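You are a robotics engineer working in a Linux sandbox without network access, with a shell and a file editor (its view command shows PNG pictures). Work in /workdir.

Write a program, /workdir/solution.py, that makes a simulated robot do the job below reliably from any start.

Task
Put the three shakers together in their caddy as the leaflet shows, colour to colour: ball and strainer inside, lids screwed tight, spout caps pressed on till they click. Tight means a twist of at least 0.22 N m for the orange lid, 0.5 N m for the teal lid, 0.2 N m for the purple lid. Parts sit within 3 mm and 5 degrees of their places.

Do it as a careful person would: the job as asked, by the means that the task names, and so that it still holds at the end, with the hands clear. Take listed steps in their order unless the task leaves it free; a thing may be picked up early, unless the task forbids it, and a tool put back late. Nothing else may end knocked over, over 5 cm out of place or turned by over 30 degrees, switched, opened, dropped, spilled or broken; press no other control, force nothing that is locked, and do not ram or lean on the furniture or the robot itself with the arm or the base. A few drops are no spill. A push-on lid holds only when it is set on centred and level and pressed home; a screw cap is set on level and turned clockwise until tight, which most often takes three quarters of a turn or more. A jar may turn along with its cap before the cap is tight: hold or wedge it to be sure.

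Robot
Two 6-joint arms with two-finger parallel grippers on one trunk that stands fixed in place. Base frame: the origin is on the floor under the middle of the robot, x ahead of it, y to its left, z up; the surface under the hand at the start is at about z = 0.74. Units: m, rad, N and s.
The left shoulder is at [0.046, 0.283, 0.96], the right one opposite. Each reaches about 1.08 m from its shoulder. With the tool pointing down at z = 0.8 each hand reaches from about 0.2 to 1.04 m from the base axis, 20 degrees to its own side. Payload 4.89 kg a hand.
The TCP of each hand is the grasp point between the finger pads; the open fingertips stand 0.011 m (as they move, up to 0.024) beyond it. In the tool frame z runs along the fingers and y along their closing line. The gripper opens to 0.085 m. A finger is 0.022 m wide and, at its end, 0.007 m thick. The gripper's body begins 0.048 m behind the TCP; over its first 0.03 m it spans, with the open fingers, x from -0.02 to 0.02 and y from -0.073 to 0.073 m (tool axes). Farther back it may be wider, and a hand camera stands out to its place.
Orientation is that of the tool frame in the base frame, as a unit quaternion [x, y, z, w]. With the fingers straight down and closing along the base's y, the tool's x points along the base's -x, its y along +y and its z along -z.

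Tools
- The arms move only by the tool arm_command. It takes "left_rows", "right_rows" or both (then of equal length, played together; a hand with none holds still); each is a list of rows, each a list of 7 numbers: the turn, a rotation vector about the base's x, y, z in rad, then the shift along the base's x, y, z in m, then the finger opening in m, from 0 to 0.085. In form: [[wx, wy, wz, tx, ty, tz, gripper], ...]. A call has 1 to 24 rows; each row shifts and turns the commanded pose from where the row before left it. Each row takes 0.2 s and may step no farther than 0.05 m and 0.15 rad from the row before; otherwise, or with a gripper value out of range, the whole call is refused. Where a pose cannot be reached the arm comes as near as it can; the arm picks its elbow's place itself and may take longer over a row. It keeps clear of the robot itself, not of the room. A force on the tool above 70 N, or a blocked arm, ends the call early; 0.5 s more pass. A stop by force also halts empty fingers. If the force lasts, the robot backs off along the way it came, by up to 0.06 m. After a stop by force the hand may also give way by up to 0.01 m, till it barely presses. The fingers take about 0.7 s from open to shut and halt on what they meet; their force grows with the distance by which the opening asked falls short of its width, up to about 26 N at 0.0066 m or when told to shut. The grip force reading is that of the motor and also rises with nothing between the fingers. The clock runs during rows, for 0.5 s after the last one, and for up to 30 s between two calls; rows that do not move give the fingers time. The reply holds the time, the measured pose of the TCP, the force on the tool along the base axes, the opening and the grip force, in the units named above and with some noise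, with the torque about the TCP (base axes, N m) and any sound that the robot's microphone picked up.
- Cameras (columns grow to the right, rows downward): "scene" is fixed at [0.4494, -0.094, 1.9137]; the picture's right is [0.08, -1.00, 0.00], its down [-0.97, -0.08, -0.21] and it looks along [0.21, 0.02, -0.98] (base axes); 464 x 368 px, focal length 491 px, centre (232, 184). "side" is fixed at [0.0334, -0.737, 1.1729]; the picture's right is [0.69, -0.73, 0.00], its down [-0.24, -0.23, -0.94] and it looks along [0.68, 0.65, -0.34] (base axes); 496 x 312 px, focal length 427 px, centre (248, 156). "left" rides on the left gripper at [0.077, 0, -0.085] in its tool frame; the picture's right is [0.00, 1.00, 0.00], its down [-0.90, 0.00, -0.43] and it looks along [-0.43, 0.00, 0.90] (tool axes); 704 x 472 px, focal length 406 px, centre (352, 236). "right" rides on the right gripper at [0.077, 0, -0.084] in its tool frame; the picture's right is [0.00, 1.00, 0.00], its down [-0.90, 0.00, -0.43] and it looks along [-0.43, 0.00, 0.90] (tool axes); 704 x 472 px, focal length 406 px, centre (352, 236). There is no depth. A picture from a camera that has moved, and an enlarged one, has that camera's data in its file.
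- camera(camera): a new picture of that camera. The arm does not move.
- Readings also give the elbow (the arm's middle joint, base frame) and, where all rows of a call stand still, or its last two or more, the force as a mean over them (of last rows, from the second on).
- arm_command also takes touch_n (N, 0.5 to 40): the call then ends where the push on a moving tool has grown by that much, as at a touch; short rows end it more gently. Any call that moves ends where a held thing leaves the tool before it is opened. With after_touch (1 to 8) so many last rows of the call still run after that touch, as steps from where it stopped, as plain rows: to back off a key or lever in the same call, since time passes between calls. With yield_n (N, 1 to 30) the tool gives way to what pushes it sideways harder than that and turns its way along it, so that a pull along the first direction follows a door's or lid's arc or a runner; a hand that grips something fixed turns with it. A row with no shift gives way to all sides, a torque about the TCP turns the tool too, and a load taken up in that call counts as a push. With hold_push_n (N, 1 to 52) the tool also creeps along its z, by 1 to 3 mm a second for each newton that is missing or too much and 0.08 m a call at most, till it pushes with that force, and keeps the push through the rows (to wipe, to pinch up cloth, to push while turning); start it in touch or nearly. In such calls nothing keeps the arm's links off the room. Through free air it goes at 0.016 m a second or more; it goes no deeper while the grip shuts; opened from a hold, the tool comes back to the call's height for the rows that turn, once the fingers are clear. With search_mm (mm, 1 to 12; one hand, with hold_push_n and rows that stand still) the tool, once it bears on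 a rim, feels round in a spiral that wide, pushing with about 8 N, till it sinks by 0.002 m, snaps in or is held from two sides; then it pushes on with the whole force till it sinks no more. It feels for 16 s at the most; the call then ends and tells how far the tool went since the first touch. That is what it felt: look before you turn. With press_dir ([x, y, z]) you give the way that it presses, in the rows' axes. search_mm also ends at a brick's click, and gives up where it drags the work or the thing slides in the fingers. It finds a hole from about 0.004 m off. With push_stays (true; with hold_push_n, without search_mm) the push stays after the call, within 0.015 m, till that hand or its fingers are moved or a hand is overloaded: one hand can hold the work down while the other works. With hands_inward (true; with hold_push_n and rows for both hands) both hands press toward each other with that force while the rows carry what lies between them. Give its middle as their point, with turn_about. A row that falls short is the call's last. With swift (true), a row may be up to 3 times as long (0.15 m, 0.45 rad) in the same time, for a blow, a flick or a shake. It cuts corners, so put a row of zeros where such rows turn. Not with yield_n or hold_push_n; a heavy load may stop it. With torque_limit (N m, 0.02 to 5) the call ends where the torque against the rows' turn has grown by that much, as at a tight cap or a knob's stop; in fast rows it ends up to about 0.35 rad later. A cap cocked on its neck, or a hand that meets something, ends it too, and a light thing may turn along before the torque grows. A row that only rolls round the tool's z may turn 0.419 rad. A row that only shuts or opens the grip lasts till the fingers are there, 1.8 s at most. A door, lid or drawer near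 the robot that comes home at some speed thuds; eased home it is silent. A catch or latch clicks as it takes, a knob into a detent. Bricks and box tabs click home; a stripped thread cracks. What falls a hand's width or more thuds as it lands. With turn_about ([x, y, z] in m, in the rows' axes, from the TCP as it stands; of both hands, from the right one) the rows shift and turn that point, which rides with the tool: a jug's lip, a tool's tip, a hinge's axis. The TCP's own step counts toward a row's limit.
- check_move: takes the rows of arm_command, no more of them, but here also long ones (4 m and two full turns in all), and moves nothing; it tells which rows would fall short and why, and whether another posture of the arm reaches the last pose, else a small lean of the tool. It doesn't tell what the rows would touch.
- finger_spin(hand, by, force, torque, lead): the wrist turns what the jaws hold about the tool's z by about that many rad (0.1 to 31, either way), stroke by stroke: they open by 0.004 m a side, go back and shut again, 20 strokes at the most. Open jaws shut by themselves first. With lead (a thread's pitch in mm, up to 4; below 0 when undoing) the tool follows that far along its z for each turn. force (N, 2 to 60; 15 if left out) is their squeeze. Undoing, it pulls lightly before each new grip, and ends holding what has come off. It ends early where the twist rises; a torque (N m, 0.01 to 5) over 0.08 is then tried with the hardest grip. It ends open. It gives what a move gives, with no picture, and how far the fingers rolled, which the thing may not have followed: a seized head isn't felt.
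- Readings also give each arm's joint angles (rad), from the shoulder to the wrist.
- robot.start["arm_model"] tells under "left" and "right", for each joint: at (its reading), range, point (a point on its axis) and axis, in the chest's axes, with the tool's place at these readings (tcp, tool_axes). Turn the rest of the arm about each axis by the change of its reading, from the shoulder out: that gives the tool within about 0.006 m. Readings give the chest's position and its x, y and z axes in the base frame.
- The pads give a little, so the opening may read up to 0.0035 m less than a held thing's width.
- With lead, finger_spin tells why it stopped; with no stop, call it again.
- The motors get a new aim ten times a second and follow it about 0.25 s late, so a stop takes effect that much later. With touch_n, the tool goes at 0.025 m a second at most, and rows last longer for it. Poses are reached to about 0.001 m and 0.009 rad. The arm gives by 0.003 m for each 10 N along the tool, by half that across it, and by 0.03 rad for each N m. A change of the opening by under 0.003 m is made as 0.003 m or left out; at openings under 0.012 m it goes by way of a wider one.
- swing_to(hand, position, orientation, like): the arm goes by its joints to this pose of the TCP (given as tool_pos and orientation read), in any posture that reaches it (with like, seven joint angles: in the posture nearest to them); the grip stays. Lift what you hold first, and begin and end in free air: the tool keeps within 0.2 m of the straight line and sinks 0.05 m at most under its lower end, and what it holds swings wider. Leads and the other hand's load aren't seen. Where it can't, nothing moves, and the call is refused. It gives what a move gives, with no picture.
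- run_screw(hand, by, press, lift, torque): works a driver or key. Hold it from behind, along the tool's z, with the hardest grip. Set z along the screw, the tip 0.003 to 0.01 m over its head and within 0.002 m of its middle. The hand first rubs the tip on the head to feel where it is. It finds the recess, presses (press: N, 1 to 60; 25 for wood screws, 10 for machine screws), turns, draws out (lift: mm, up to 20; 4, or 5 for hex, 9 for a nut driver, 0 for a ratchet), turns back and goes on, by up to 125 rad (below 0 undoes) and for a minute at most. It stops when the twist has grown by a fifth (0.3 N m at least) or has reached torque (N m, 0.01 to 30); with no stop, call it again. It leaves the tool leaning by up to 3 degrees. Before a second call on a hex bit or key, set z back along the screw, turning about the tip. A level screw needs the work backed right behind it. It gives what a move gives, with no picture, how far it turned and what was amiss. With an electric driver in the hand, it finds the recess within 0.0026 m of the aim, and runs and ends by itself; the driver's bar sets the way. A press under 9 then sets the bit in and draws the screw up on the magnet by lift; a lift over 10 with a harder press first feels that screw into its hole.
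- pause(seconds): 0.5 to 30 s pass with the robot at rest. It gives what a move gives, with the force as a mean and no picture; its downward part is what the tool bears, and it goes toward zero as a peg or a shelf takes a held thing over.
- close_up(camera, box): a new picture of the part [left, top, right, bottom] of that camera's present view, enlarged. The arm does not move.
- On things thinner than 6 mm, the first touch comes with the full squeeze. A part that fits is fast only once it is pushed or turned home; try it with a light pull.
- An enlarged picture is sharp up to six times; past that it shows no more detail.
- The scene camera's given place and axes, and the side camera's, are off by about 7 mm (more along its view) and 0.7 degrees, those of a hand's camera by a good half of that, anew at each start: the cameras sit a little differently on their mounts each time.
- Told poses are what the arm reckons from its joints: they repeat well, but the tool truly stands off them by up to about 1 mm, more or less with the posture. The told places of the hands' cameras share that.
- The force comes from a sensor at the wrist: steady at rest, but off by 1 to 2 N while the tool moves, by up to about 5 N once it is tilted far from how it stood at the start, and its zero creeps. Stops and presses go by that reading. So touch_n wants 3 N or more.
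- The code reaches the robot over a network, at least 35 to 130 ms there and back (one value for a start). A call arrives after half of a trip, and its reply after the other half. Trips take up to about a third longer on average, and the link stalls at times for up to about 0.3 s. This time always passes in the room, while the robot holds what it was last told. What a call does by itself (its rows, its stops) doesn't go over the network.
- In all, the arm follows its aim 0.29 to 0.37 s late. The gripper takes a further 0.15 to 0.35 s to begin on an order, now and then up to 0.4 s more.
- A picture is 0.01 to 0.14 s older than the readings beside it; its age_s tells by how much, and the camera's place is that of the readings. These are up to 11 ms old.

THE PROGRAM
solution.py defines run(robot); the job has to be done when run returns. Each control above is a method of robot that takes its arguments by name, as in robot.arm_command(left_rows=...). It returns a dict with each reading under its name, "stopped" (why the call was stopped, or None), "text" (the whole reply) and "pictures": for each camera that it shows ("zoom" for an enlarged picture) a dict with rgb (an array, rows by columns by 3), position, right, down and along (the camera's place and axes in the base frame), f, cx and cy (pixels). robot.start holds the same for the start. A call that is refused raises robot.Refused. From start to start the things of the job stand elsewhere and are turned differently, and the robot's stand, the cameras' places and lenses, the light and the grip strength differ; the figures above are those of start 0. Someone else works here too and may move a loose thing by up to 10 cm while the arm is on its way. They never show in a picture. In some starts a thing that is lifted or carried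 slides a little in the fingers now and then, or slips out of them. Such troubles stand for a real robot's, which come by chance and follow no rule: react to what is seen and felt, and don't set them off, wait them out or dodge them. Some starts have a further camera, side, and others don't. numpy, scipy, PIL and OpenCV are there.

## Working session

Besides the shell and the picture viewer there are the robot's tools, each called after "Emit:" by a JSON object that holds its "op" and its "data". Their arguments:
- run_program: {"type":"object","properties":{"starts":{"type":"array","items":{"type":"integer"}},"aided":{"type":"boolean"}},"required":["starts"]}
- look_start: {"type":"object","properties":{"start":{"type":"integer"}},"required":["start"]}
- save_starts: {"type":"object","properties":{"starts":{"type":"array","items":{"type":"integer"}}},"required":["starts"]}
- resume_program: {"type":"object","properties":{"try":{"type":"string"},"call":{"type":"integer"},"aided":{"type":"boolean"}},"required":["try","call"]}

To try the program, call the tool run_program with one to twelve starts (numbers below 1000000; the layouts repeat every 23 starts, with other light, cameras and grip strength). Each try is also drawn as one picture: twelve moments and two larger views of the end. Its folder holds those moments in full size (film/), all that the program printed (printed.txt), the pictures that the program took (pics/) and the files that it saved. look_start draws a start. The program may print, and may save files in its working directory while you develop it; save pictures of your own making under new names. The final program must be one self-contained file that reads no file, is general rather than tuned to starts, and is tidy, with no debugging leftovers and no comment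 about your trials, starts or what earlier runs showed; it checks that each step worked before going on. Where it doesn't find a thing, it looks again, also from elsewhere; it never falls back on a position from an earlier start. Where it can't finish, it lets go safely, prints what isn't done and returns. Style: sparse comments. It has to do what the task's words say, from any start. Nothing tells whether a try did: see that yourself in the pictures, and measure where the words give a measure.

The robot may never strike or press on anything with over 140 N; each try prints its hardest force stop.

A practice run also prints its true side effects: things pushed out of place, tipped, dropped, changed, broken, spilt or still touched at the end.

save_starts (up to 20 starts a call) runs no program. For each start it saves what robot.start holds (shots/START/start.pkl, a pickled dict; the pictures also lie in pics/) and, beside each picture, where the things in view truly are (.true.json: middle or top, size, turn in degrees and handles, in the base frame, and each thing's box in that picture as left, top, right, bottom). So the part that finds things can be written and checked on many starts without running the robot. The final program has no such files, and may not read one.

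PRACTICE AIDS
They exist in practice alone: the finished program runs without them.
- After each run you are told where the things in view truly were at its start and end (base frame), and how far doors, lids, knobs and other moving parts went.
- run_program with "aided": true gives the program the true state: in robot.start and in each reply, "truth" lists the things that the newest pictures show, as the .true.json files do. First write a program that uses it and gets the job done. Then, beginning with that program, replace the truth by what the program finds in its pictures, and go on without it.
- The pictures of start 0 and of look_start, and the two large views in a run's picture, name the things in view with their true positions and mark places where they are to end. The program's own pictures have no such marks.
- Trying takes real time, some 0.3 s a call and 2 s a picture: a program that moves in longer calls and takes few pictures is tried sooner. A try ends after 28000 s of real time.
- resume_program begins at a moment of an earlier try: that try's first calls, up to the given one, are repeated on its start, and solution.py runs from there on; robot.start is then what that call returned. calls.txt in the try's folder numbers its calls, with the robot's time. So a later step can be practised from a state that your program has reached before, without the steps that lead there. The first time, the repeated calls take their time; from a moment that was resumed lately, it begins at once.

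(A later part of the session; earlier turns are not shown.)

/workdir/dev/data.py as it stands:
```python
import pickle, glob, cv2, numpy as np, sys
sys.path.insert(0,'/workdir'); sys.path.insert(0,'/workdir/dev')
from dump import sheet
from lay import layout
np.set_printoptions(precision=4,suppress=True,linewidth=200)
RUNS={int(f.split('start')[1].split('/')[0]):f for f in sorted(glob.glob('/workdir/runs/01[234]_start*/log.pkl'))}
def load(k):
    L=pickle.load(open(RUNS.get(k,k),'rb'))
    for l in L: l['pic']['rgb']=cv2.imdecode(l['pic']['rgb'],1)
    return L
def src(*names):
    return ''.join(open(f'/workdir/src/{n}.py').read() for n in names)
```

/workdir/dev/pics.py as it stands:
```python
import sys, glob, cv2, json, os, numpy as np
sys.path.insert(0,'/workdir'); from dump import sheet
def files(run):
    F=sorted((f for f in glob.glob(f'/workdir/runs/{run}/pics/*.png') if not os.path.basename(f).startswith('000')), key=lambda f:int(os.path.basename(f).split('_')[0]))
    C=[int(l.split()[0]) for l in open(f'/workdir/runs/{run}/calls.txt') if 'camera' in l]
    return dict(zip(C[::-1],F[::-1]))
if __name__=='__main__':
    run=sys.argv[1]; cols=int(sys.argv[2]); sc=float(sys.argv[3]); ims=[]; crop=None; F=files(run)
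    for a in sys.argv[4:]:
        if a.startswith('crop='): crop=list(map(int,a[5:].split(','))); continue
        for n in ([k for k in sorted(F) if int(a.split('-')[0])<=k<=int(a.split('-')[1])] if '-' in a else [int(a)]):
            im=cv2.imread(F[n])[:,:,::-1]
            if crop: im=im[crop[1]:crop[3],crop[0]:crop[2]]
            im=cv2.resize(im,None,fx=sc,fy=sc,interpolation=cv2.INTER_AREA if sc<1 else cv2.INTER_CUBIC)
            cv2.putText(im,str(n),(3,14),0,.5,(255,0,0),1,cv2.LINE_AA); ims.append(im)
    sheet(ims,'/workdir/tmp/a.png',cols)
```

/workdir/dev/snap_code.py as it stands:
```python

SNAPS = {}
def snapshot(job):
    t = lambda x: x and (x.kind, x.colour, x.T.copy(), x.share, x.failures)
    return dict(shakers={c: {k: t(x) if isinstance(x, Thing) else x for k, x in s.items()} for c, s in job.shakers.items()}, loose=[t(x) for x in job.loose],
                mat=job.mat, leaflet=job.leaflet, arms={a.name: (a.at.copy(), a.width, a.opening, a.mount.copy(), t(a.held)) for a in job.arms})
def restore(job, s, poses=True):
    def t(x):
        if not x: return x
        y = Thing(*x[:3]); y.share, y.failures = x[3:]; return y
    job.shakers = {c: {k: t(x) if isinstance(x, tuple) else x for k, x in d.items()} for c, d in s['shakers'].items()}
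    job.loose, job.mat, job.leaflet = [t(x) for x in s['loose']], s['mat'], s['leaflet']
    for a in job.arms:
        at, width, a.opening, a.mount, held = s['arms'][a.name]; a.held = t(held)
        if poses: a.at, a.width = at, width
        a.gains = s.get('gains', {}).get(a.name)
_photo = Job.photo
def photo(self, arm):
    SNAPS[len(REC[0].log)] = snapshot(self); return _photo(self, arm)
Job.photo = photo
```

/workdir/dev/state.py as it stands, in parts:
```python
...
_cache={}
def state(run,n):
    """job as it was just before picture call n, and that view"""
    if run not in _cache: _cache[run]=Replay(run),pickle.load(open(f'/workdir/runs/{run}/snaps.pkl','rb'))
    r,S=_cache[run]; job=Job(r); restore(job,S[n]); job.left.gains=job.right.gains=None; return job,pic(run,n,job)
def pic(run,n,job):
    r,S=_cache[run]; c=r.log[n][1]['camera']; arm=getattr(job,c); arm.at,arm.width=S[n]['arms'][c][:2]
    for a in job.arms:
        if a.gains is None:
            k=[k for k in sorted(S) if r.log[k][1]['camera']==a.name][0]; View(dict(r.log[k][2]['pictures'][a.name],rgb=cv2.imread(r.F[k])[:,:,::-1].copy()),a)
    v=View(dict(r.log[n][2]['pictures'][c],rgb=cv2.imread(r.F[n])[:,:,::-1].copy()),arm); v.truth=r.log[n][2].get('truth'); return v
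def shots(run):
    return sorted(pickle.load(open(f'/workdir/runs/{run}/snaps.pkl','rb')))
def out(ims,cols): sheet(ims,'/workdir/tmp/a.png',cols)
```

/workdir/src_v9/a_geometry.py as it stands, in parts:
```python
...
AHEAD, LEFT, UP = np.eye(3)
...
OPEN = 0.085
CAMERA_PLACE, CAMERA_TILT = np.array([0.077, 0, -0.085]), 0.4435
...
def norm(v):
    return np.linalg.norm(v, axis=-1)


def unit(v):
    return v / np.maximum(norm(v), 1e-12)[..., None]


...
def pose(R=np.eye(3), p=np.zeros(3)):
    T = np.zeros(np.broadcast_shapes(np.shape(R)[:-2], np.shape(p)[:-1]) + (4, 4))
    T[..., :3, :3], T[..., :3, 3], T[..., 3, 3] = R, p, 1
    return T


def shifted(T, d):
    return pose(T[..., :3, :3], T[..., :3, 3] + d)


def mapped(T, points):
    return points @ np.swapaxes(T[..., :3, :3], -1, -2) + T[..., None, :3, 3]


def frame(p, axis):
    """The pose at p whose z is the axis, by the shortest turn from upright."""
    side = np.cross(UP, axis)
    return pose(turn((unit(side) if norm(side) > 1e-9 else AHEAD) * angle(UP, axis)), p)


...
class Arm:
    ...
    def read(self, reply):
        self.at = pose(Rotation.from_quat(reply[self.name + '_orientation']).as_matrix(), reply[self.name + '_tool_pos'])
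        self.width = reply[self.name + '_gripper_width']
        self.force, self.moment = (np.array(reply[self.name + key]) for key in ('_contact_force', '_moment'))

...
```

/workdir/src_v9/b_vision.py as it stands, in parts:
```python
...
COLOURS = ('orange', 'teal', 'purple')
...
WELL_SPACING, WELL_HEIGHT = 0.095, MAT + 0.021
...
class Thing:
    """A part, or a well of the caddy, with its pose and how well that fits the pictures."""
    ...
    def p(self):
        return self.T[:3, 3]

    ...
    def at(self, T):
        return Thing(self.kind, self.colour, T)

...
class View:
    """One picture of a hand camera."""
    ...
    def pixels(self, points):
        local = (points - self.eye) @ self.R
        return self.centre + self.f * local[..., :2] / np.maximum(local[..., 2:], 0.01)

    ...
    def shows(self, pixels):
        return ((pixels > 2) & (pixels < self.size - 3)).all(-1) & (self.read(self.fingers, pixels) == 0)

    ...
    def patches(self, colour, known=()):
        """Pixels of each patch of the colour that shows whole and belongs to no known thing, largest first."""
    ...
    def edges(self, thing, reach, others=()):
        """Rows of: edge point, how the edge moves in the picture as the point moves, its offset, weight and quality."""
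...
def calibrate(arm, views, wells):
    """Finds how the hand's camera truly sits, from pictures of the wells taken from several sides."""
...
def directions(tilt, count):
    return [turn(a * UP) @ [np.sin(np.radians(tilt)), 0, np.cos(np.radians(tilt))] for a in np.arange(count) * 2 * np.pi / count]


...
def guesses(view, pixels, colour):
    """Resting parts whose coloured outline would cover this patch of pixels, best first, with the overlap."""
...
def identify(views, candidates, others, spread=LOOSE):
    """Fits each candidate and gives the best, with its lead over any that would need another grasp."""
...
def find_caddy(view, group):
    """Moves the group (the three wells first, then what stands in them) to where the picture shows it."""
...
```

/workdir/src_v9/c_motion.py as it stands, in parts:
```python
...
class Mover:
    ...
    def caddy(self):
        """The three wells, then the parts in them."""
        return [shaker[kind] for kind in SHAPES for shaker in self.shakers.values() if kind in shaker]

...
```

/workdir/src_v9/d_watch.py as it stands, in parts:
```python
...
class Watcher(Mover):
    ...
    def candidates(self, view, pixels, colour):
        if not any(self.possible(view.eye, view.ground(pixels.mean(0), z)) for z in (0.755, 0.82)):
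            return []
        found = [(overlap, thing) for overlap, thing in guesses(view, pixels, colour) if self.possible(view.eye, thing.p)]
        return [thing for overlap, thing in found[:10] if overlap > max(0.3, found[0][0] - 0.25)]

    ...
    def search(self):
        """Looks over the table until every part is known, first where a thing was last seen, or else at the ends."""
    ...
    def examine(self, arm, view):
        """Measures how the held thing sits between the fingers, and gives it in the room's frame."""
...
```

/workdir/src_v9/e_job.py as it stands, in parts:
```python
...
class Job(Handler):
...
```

View /workdir/tmp/a.png

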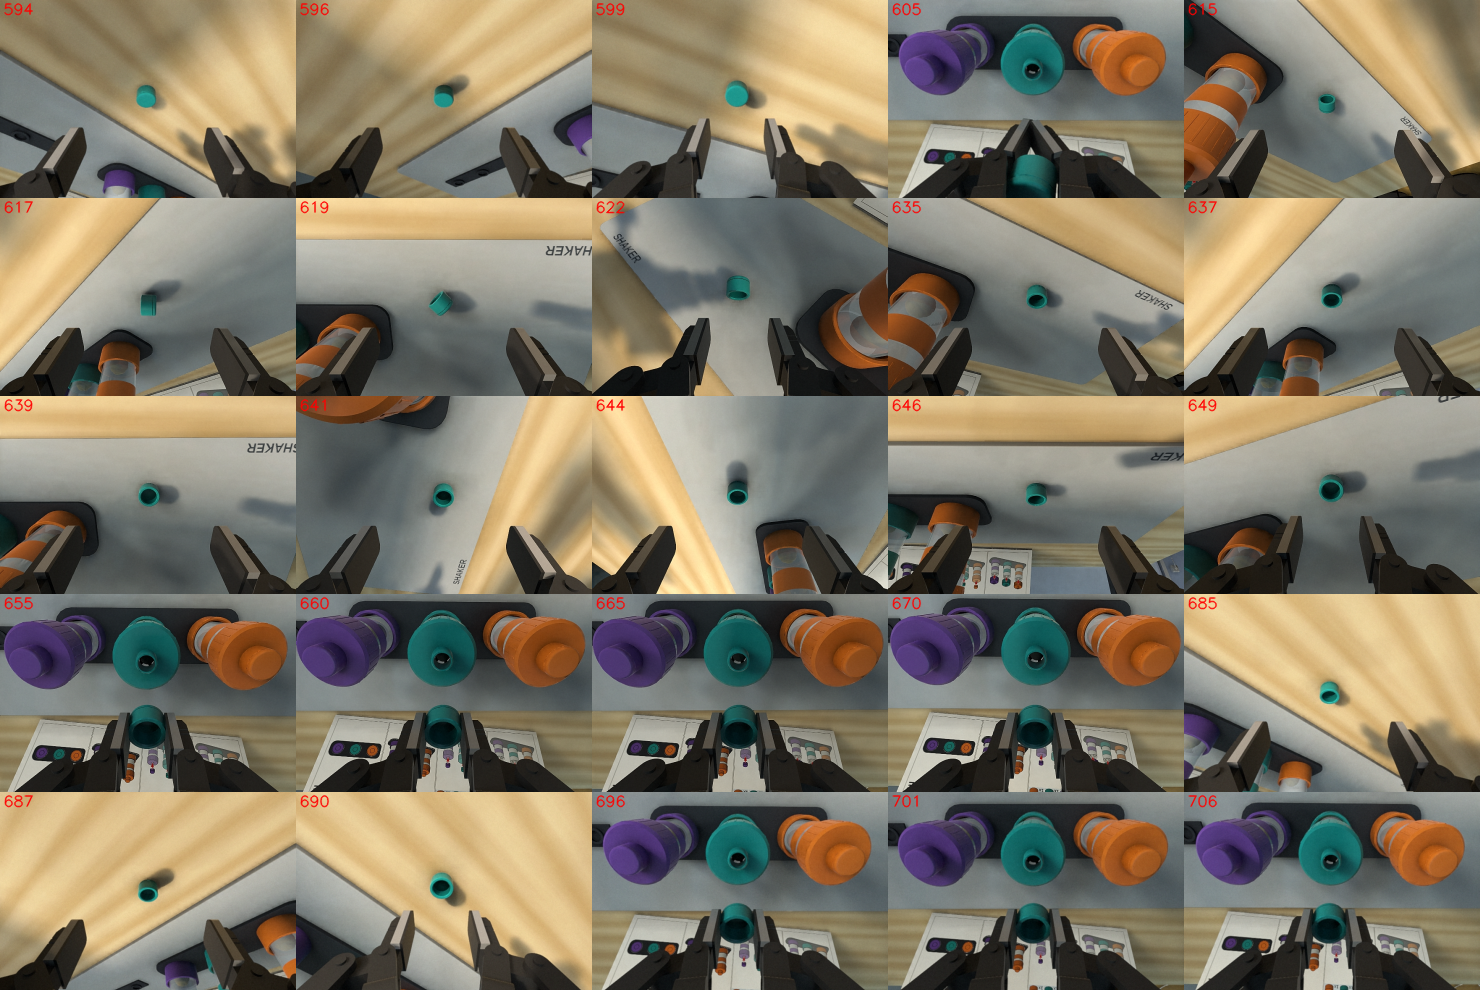

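```bash
cd /workdir && export OMP_NUM_THREADS=1 && cat > dev/bare.py <<'E'
# views of a run of the final build (no log): bare(run) -> job with calibrated mounts, view(n, width)
exec(open('/workdir/dev/state.py').read())
import json
from pics import files
class Fake:
    def __init__(s): s.start=pickle.load(open('/workdir/shots/400015/start.pkl','rb'))
def bare(run):
    F=files(run); job=Job(Fake())
    def view(n,width=OPEN):
        d=json.load(open(F[n][:-3]+'json')); arm=getattr(job,F[n][:-4].split('_')[-1]); d['rgb']=cv2.imread(F[n])[:,:,::-1].copy()
        Rc=np.column_stack([d[k] for k in ('right','down','along')]); s,c=np.sin(CAMERA_TILT),np.cos(CAMERA_TILT)
        R=Rotation.from_matrix(Rc@np.array([[0,1,0],[-c,0,-s],[-s,0,c]])).as_matrix()
        arm.at,arm.width=pose(R,d['position']-R@CAMERA_PLACE),width
        return View(d,arm)
    N=sorted(F); group=[Thing('well', colour, pose(p=[0, WELL_SPACING * (1 - i), WELL_HEIGHT])) for i, colour in enumerate(COLOURS)]
    assert find_caddy(view(N[0]),group); job.shakers={w.colour:{'well':w} for w in group}
    for arm in job.arms[::-1]:
        M=[n for n in N[1:] if F[n].endswith(arm.name+'.png')][:4]; calibrate(arm,[view(n) for n in M],group)
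    job.mat=pose(p=job.caddy[1].p*[1,1,0]); job.leaflet=shifted(job.mat,.16*AHEAD)
    return job,view
E
cat > tmp/t60.py <<'E'
exec(open('/workdir/dev/bare.py').read())
job,view=bare('038_start500031'); ims=[]
for N in ([615,617,619],[635,637,639,641],[685,687],[594,596]):
    V=[view(n) for n in N]; v=V[-1]
    px=min(v.patches('teal'),key=lambda p:norm(p.mean(0)-v.centre))
    G=guesses(v,px,'teal'); C=job.candidates(v,px,'teal')
    print(N,[(round(o,2),t.kind,round(np.degrees(t.tilt))) for o,t in G[:12]])
    best=identify(V,C,[]); print('  ',[(t.kind,round(np.degrees(t.tilt)),round(t.score,1),round(t.share,2)) for t in C],'lead',best.lead)
    for ax in (best.axis,-best.axis):
        t=best.at(frame(best.p,ax)); identify(V,[t],[]); print('   ',t.p,t.axis,round(t.score,1),round(t.share,2))
        for w in V[-2:]:
            rows=w.edges(t,2); im=w.image.astype(np.uint8); c=w.pixels(t.p).astype(int); s=5
            im=cv2.resize(im[c[1]-34:c[1]+34,c[0]-34:c[0]+34],None,fx=s,fy=s,interpolation=cv2.INTER_CUBIC)
            for r in rows:
                q=((w.pixels(r[:3])-c+34+.5)*s).astype(int); good=r[8]*np.exp(-.5*(r[6]/.8)**2); cv2.circle(im,tuple(q.tolist()),1+int(2*r[7]),(int(255*(1-good)),int(255*good),0),1)
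            ims.append(im)
out(ims,4)
E
python3 tmp/t60.py
```

```text
[615, 617, 619] [(np.float64(0.88), 'cap', 90), (np.float64(0.87), 'cap', 90), (np.float64(0.86), 'cap', 25), (np.float64(0.84), 'cap', 180), (np.float64(0.84), 'cap', 0), (np.float64(0.84), 'cap', 90), (np.float64(0.84), 'cap', 25), (np.float64(0.83), 'cap', 90), (np.float64(0.83), 'cap', 25), (np.float64(0.8), 'cap', 90), (np.float64(0.8), 'cap', 25), (np.float64(0.79), 'cap', 90)]
   [('cap', 88, np.float64(36.8), np.float64(0.72)), ('cap', 93, np.float64(43.4), np.float64(0.78)), ('cap', 41, np.float64(-21.2), np.float64(0.28)), ('cap', 166, np.float64(-21.1), np.float64(0.33)), ('cap', 21, np.float64(-19.1), np.float64(0.29)), ('cap', 80, np.float64(-26.6), np.float64(0.25)), ('cap', 21, np.float64(-18.3), np.float64(0.3)), ('cap', 103, np.float64(-24.8), np.float64(0.31)), ('cap', 45, np.float64(-18.7), np.float64(0.28)), ('cap', 96, np.float64(-30.6), np.float64(0.27))] lead 6.584262052081186
    [0.6493 0.1867 0.7603] [-0.6882 -0.7241 -0.0451] 43.5 0.79
    [0.6493 0.1869 0.7608] [0.6926 0.7206 0.0326] 36.0 0.72
[635, 637, 639, 641] [(np.float64(0.95), 'cap', 0), (np.float64(0.95), 'cap', 180), (np.float64(0.93), 'cap', 25), (np.float64(0.91), 'cap', 25), (np.float64(0.87), 'cap', 90), (np.float64(0.87), 'cap', 25), (np.float64(0.86), 'cap', 90), (np.float64(0.86), 'cap', 25), (np.float64(0.83), 'cap', 25), (np.float64(0.83), 'cap', 90), (np.float64(0.83), 'cap', 90), (np.float64(0.82), 'cap', 25)]
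   [('cap', 1, np.float64(58.0), np.float64(0.78)), ('cap', 179, np.float64(59.4), np.float64(0.74)), ('cap', 1, np.float64(57.7), np.float64(0.77)), ('cap', 1, np.float64(58.0), np.float64(0.78)), ('cap', 110, np.float64(-32.2), np.float64(0.3)), ('cap', 1, np.float64(59.1), np.float64(0.78)), ('cap', 75, np.float64(-27.2), np.float64(0.3)), ('cap', 1, np.float64(58.5), np.float64(0.78)), ('cap', 45, np.float64(-28.9), np.float64(0.26)), ('cap', 78, np.float64(-33.2), np.float64(0.27))] lead 0.2525366765969679
    [0.6428 0.1915 0.7572] [ 0.0064  0.0214 -0.9998] 59.1 0.74
    [0.6429 0.1915 0.7579] [ 0.0109 -0.0122  0.9999] 58.0 0.78
[685, 687] [(np.float64(0.79), 'cap', 90), (np.float64(0.78), 'cap', 90), (np.float64(0.78), 'cap', 180), (np.float64(0.78), 'cap', 0), (np.float64(0.77), 'cap', 25), (np.float64(0.76), 'cap', 25), (np.float64(0.75), 'cap', 25), (np.float64(0.75), 'cap', 90), (np.float64(0.74), 'cap', 90), (np.float64(0.73), 'cap', 90), (np.float64(0.73), 'cap', 25), (np.float64(0.72), 'cap', 90)]
   [('cap', 84, np.float64(-11.1), np.float64(0.35)), ('cap', 105, np.float64(-11.4), np.float64(0.35)), ('cap', 178, np.float64(12.8), np.float64(0.59)), ('cap', 2, np.float64(21.6), np.float64(0.68)), ('cap', 2, np.float64(21.5), np.float64(0.68)), ('cap', 2, np.float64(21.7), np.float64(0.68)), ('cap', 2, np.float64(21.5), np.float64(0.68)), ('cap', 86, np.float64(-12.5), np.float64(0.33)), ('cap', 112, np.float64(-3.0), np.float64(0.44)), ('cap', 72, np.float64(-8.3), np.float64(0.37))] lead 8.830788399231736
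    [ 0.5048 -0.0183  0.7492] [ 0.0025 -0.0415  0.9991] 21.5 0.68
    [ 0.5048 -0.0182  0.7483] [ 0.0073  0.0387 -0.9992] 13.4 0.59
[594, 596] [(np.float64(0.88), 'cap', 90), (np.float64(0.88), 'cap', 0), (np.float64(0.88), 'cap', 180), (np.float64(0.87), 'cap', 90), (np.float64(0.85), 'cap', 25), (np.float64(0.84), 'cap', 25), (np.float64(0.83), 'cap', 90), (np.float64(0.83), 'cap', 25), (np.float64(0.82), 'cap', 90), (np.float64(0.82), 'cap', 90), (np.float64(0.82), 'cap', 90), (np.float64(0.82), 'cap', 90)]
   [('cap', 106, np.float64(-11.1), np.float64(0.35)), ('cap', 1, np.float64(24.9), np.float64(0.72)), ('cap', 178, np.float64(12.8), np.float64(0.58)), ('cap', 78, np.float64(-11.9), np.float64(0.34)), ('cap', 1, np.float64(25.3), np.float64(0.72)), ('cap', 1, np.float64(24.3), np.float64(0.71)), ('cap', 112, np.float64(-7.6), np.float64(0.4)), ('cap', 1, np.float64(24.3), np.float64(0.71)), ('cap', 108, np.float64(-12.5), np.float64(0.34)), ('cap', 75, np.float64(-8.2), np.float64(0.38))] lead 12.557824480821996
    [ 0.5028 -0.2297  0.7487] [ 0.008  -0.0148  0.9999] 25.2 0.72
    [ 0.5028 -0.2296  0.7479] [ 0.0117  0.0249 -0.9996] 11.3 0.57
```

View /workdir/tmp/a.png

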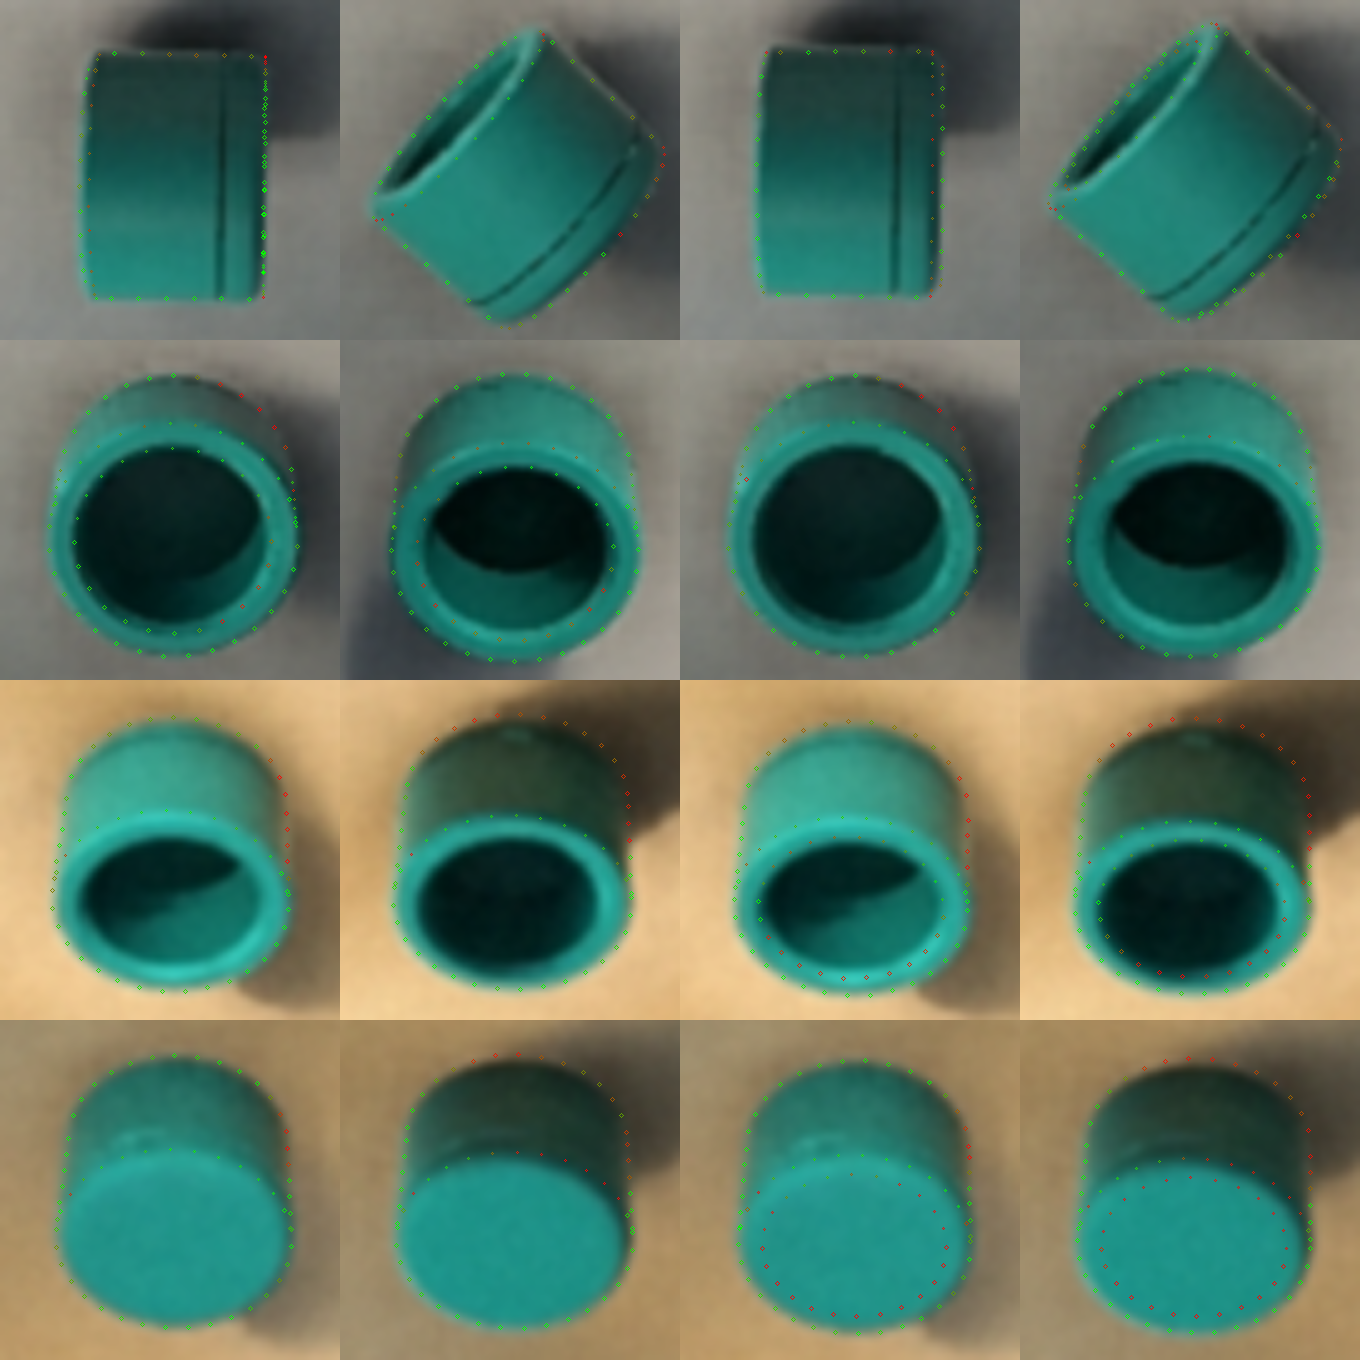

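```bash
cd /workdir && export OMP_NUM_THREADS=1 && cat > tmp/t61.py <<'E'
exec(open('/workdir/dev/state.py').read())
import glob,re,os
def depth(v,cap):
    facing=unit(v.eye-cap.p)@cap.axis
    pts=mapped(cap.T,np.multiply.outer([.003,.006,.011],directions(90,16))+np.sign(facing)*cap.shape.half*UP); px=v.pixels(pts)
    if not v.shows(px).all(): return None
    L=v.read(v.light,px).mean(-1)
    return facing,np.percentile(L[2],30)-np.percentile(L[:2],15),np.percentile(L[2],50)-np.percentile(L[:2],15),np.percentile(L[2],15)-np.percentile(L[:2],15)
rows=[]
for d in sorted(glob.glob('/workdir/runs/03[3456]_start*'))[int(sys.argv[1])::2]:
    run=os.path.basename(d); L=open(d+'/trace.txt').read().split('\n'); S=shots(run)
    for i,l in enumerate(L):
        m=re.search(r'study \w+ <(\w+) cap',l)
        if m:
            e=next((x for x in L[i+1:i+12] if re.search(r' = <|!!!',x)),None)
            if not e or '!!!' in e: continue
            a,b=int(l[:5]),int(e[:5]); nxt=[n for n in S if n>b]
            if not nxt: continue
            job,_=state(run,nxt[0]); cap=[t for t in job.loose if t.kind=='cap' and t.colour==m.group(1)]
            if not cap: continue
            for n in S:
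                if a<n<=b:
                    v=pic(run,n,job); r=depth(v,cap[0])
                    if r: rows.append((run,n,'loose',*r,v.pixels(cap[0].p)))
        if 'examine' in l and ' cap ' in L[i+1] and '->' in L[i+1]:
            n=int(l[:5]); job,v=state(run,n); t=job.examine(v.arm,v); r=depth(v,t)
            rows.append((run,n,'held',*(r or (np.nan,)*4),v.pixels(t.p)))
    _cache.clear()
pickle.dump(rows,open(f'/workdir/tmp/mouth{sys.argv[1]}.pkl','wb'))
E
(python3 tmp/t61.py 0 & python3 tmp/t61.py 1; wait); cat > tmp/t62.py <<'E'
import pickle,numpy as np
np.set_printoptions(precision=2,suppress=True,linewidth=200)
R=sum((pickle.load(open(f'/workdir/tmp/mouth{k}.pkl','rb')) for k in (0,1)),[])
for name,sel in (('held',lambda r:r[2]=='held'),('closed',lambda r:r[2]=='loose' and r[3]>.3),('closed oblique',lambda r:r[2]=='loose' and 0<r[3]<=.3),('open',lambda r:r[2]=='loose' and r[3]<-.3),('open oblique',lambda r:r[2]=='loose' and -.3<=r[3]<0)):
    A=np.array([r[3:7] for r in R if sel(r)]); print(name,len(A),np.isnan(A[:,0]).sum()); print(np.nanpercentile(A[:,1:],[0,2,10,50,90,98,100],axis=0).T)
    B=sorted([r for r in R if sel(r) and r[4]==r[4]],key=lambda r:r[4]*(1 if 'open' in name else -1))[:4]; print([(r[0],r[1],round(r[3],2),round(r[4],2)) for r in B])
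E
python3 tmp/t62.py
```

```text
held 119 119
[[nan nan nan nan nan nan nan]
 [nan nan nan nan nan nan nan]
 [nan nan nan nan nan nan nan]]
[]
closed 246 0
[[-0.14 -0.06 -0.04  0.01  0.05  0.07  0.09]
 [-0.11 -0.03 -0.    0.04  0.08  0.11  0.16]
 [-0.17 -0.11 -0.07 -0.02  0.02  0.04  0.08]]
[('034_start299991', 595, np.float64(0.77), np.float32(0.09)), ('033_start70026', 529, np.float64(0.47), np.float32(0.09)), ('035_start300009', 465, np.float64(0.77), np.float32(0.08)), ('034_start299989', 485, np.float64(0.77), np.float32(0.07))]
numpy/lib/_nanfunctions_impl.py:1617: RuntimeWarning: All-NaN slice encountered
  return fnb._ureduce(a,
Traceback (most recent call last):
  File "/workdir/tmp/t62.py", line 5, in <module>
    A=np.array([r[3:7] for r in R if sel(r)]); print(name,len(A),np.isnan(A[:,0]).sum()); print(np.nanpercentile(A[:,1:],[0,2,10,50,90,98,100],axis=0).T)
                                                                          ~^^^^^
IndexError: too many indices for array: array is 1-dimensional, but 2 were indexed
```

```bash
cd /workdir && export OMP_NUM_THREADS=1 && python3 - <<'E'
import pickle,numpy as np
R=sum((pickle.load(open(f'/workdir/tmp/mouth{k}.pkl','rb')) for k in (0,1)),[])
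for r in R:
    if r[2]=='loose' and r[3]<.45: print(r[0],r[1],np.round(r[3:7],2))
E
grep -l "cap \[.*tilt \(8\|9\|1[0-9]\)[0-9]\.[0-9]" runs/0[23]*/trace.txt | while read f; do n=$(grep -c "= <.* cap .*tilt \(8\|9\|1[0-9]\)[0-9]\.[0-9]" $f); [ $n -gt 0 ] && echo $f $n; done
```

```text
034_start299995 619 [-0.41  0.47  0.57  0.45]
034_start300000 522 [ 0.36 -0.02  0.05 -0.06]
034_start300000 526 [0.31 0.06 0.1  0.04]
034_start300000 528 [-0.24  1.12  1.26  1.03]
runs/022_start259/trace.txt 1
runs/022_start264/trace.txt 1
runs/023_start236/trace.txt 1
runs/023_start241/trace.txt 1
runs/025_start1018/trace.txt 1
runs/025_start1023/trace.txt 1
runs/026_start1013/trace.txt 2
runs/026_start1025/trace.txt 2
runs/027_start50006/trace.txt 1
runs/029_start50008/trace.txt 1
runs/029_start50013/trace.txt 1
runs/032_start70018/trace.txt 1
runs/032_start70023/trace.txt 1
runs/034_start299995/trace.txt 1
runs/034_start300000/trace.txt 1
```

```bash
cd /workdir && export OMP_NUM_THREADS=1 && grep -c "not seen well" runs/0[23]*/printed.txt | grep -v ":0"; grep -h "not seen well" runs/0[23]*/printed.txt | sort | uniq -c; python3 dev/pics.py 038_start500028 5 0.42 470-570
```

```text
runs/025_start1012/printed.txt:1
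runs/027_start50006/printed.txt:1
runs/029_start50018/printed.txt:1
runs/038_start500028/printed.txt:1
runs/038_start500031/printed.txt:1
      4 the teal cap is not seen well in the hand
      1 the teal lid is not seen well in the hand
```

View /workdir/tmp/a.png

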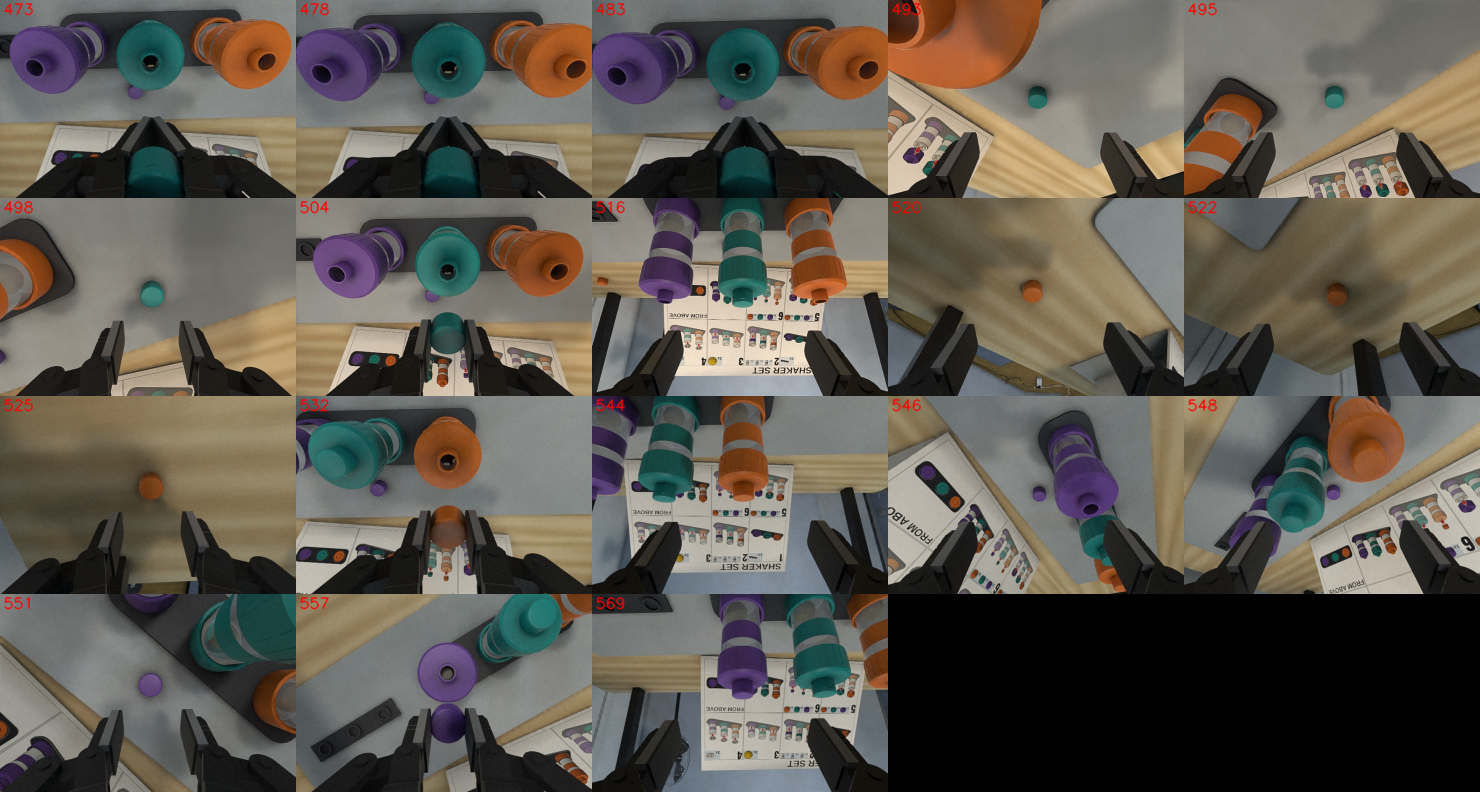

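```bash
cd /workdir && export OMP_NUM_THREADS=1 && cat tmp/t30.py; for r in 025_start1012 027_start50006 029_start50018; do echo $r; grep -B12 "not seen well" runs/$r/trace.txt | grep -v "study\|id " | cut -c1-150; done
```

```text
import sys; sys.path.insert(0,'/workdir/dev')
from state import *
import re
r=Replay(sys.argv[1])
for n in range(int(sys.argv[2]),int(sys.argv[3])):
    name,a,rep=r.log[n]
    if name=='camera': print(n,name); continue
    h='left' if 'left_rows' in a else 'right'
    rows=np.array(a[h+'_rows'])
    m=re.search('.*out of reach.*',rep['text'])
    print(n,{k:(len(v) if isinstance(v,list) else v) for k,v in a.items()}, rows[:,3:6].sum(0), rows[-1,-1], rep[h+'_tool_pos'],rep[h+'_orientation'],rep[h+'_gripper_width'],rep[h+'_contact_force'],rep['stopped'], m and m.group(0))
    if m and len(sys.argv)>4: print([ (k,rep[k]) for k in rep if 'joint' in k or 'elbow' in k or 'tool_pos' in k])
025_start1012
 256  499.9   confirm right purple lid
 259  503.7     -> True
 259  503.7   -> True
 270  527.1   aim right teal
 272  531.2     examine right view
027_start50006
 431  816.4       -> T[ 0.5959 -0.0671  0.8791] z[ 0.  0. -1.] y[-0.43  0.9   0.  ]
 453  841.2     -> 0.8800
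 460  853.5   centre left teal view
 460  853.5     -> T[ 0.5949 -0.0689  0.8783] z[ 0.  0. -1.] y[0. 1. 0.]
 460  853.5 add cap [orange, teal, purple]
 460  853.5   pick right <teal cap [ 0.5504 -0.3549  0.757 ] tilt 0.0 sh 0.84>
 466  868.9       = <teal cap [ 0.5505 -0.3546  0.757 ] tilt 1.5 sh 0.75>
 472  881.3     forget <teal cap [ 0.5504 -0.3546  0.7569] tilt 0.0 sh 0.75>
 473  883.1   aim right teal
 475  887.3     examine right view
 475  887.3       !!! the teal cap is not seen well in the hand
029_start50018
 512  912.8   confirm right orange cap
 515  917.2     -> True
 515  917.2   -> True
 515  917.2 add cap [teal, purple]
 515  917.2   pick right <teal cap [ 0.5303 -0.5063  0.7565] tilt 0.0 sh 0.83>
 519  927.1       = <teal cap [ 0.5302 -0.5062  0.7564] tilt 1.7 sh 0.76>
 525  938.1     forget <teal cap [ 0.5302 -0.5062  0.7563] tilt 0.0 sh 0.76>
 526  939.9   aim right teal
 528  945.0     examine right view
 528  945.0       !!! the teal cap is not seen well in the hand
```

```bash
cd /workdir && export OMP_NUM_THREADS=1 && python3 tmp/t30.py 027_start50006 469 478 | cut -c1-220;  python3 tmp/t30.py 029_start50018 522 531 | cut -c1-220; cat > tmp/t63.py <<'E'
import sys,glob,os,re,pickle,numpy as np
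rows={}
for d in sorted(glob.glob('/workdir/runs/03[0-6]_start*')+glob.glob('/workdir/runs/02[5-9]_start*')):
    try: L=open(d+'/trace.txt').read().split('\n'); log=pickle.load(open(d+'/log.pkl','rb'))
    except Exception: continue
    for i,l in enumerate(L):
        m=re.search(r'aim (\w+) (\w+)',l)
        if m and 'cap' in L[i+2] and 'forget' in L[i-1]:
            a=int(L[i-1][:5]); b=int(L[i+1][:5]); h=m.group(1)
            w=[log[n][2][h+'_gripper_width'] for n in (a,a+1,b-1)]
            rows.setdefault(m.group(2),[]).append(w+[log[a][2][h+'_grip_force']])
np.set_printoptions(precision=4,suppress=True,linewidth=200)
for c,R in rows.items():
    R=np.array(R); print(c,len(R)); print(np.percentile(R,[0,2,10,50,90,100],axis=0).T)
E
python3 tmp/t63.py
```

```text
469 camera
470 {'right_rows': 2} [ 0.      0.0004 -0.015 ] 0.041499999999999995 [0.551, -0.3543, 0.8303] [-0.077, 0.997, -0.001, 0.0] 0.0413 [0.4, 0.2, 0.4] None None
471 {'right_rows': 12, 'touch_n': 6} [-0.0006 -0.0003 -0.0548] 0.041499999999999995 [0.5497, -0.3549, 0.7755] [-0.077, 0.997, -0.001, 0.0] 0.0413 [0.9, 0.5, 0.8] None None
472 {'right_rows': 1} [0. 0. 0.] 0.0 [0.5497, -0.3549, 0.7755] [-0.077, 0.997, -0.001, 0.0] 0.0252 [0.5, 0.3, 0.8] None None
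473 {'right_rows': 5} [0.   0.   0.06] 0.0 [0.5495, -0.3544, 0.8353] [-0.077, 0.997, -0.001, 0.0] 0.0252 [0.2, 1.0, -0.8] None None
474 {'right_rows': 16} [0.0796 0.2855 0.1193] 0.0 [0.6294, -0.0683, 0.9547] [-0.001, 1.0, 0.002, -0.002] 0.0227 [0.8, 0.2, 0.6] None None
475 camera
476 {'right_rows': 2} [0. 0. 0.] 0.0 [0.6294, -0.0685, 0.9547] [-0.001, 1.0, 0.002, -0.002] 0.0227 [0.6, 0.0, 0.5] None None
477 {'right_rows': 2} [0. 0. 0.] 0.0 [0.6294, -0.0685, 0.9547] [-0.001, 1.0, 0.002, -0.002] 0.0227 [0.7, 0.2, 0.6] None None
522 camera
523 {'right_rows': 2} [-0.     -0.0006 -0.0148] 0.041499999999999995 [0.5302, -0.5066, 0.8293] [0.071, 0.997, -0.002, -0.001] 0.0416 [-0.4, 0.0, 0.8] None None
524 {'right_rows': 12, 'touch_n': 6} [-0.      0.0004 -0.0544] 0.041499999999999995 [0.5306, -0.5067, 0.7759] [0.071, 0.997, -0.002, -0.001] 0.0416 [-0.1, -0.4, 0.7] None None
525 {'right_rows': 1} [0. 0. 0.] 0.0 [0.5306, -0.5067, 0.7758] [0.067, 0.998, 0.002, -0.001] 0.0252 [0.2, -0.5, 0.4] None None
526 {'right_rows': 5} [0.   0.   0.06] 0.0 [0.5307, -0.5069, 0.8362] [0.067, 0.998, 0.002, -0.001] 0.0234 [0.0, -0.6, -0.4] None None
527 {'right_rows': 20} [0.1499 0.3888 0.1193] 0.0 [0.6799, -0.1179, 0.9551] [0.0, 1.0, -0.003, 0.001] 0.0234 [-0.2, -0.4, 1.1] None None
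528 camera
529 {'right_rows': 2} [0. 0. 0.] 0.0 [0.68, -0.1181, 0.9552] [0.0, 1.0, -0.003, 0.001] 0.0234 [-0.4, -0.2, 0.8] None None
530 {'right_rows': 2} [0. 0. 0.] 0.0 [0.68, -0.1181, 0.9552] [0.0, 1.0, -0.003, 0.001] 0.0234 [-0.3, -0.4, 1.0] None None
orange 90
[[ 0.0251  0.0251  0.0252  0.0253  0.0257  0.026 ]
 [ 0.0251  0.0251  0.0252  0.0253  0.0257  0.026 ]
 [ 0.0251  0.0251  0.0252  0.0253  0.0256  0.0257]
 [21.9    23.502  25.37   32.6    42.3    45.4   ]]
teal 108
[[ 0.0251  0.0251  0.0252  0.0253  0.0256  0.0257]
 [ 0.0234  0.0251  0.0252  0.0253  0.0256  0.0257]
 [ 0.0227  0.0251  0.0252  0.0252  0.0256  0.0257]
 [21.3    24.114  25.9    30.55   42.1    45.2   ]]
purple 90
[[ 0.0249  0.0251  0.0252  0.0252  0.0256  0.0257]
 [ 0.0249  0.0251  0.0252  0.0252  0.0256  0.0257]
 [ 0.0249  0.0251  0.0252  0.0252  0.0256  0.0257]
 [22.5    23.668  25.67   32.6    42.51   45.2   ]]
```

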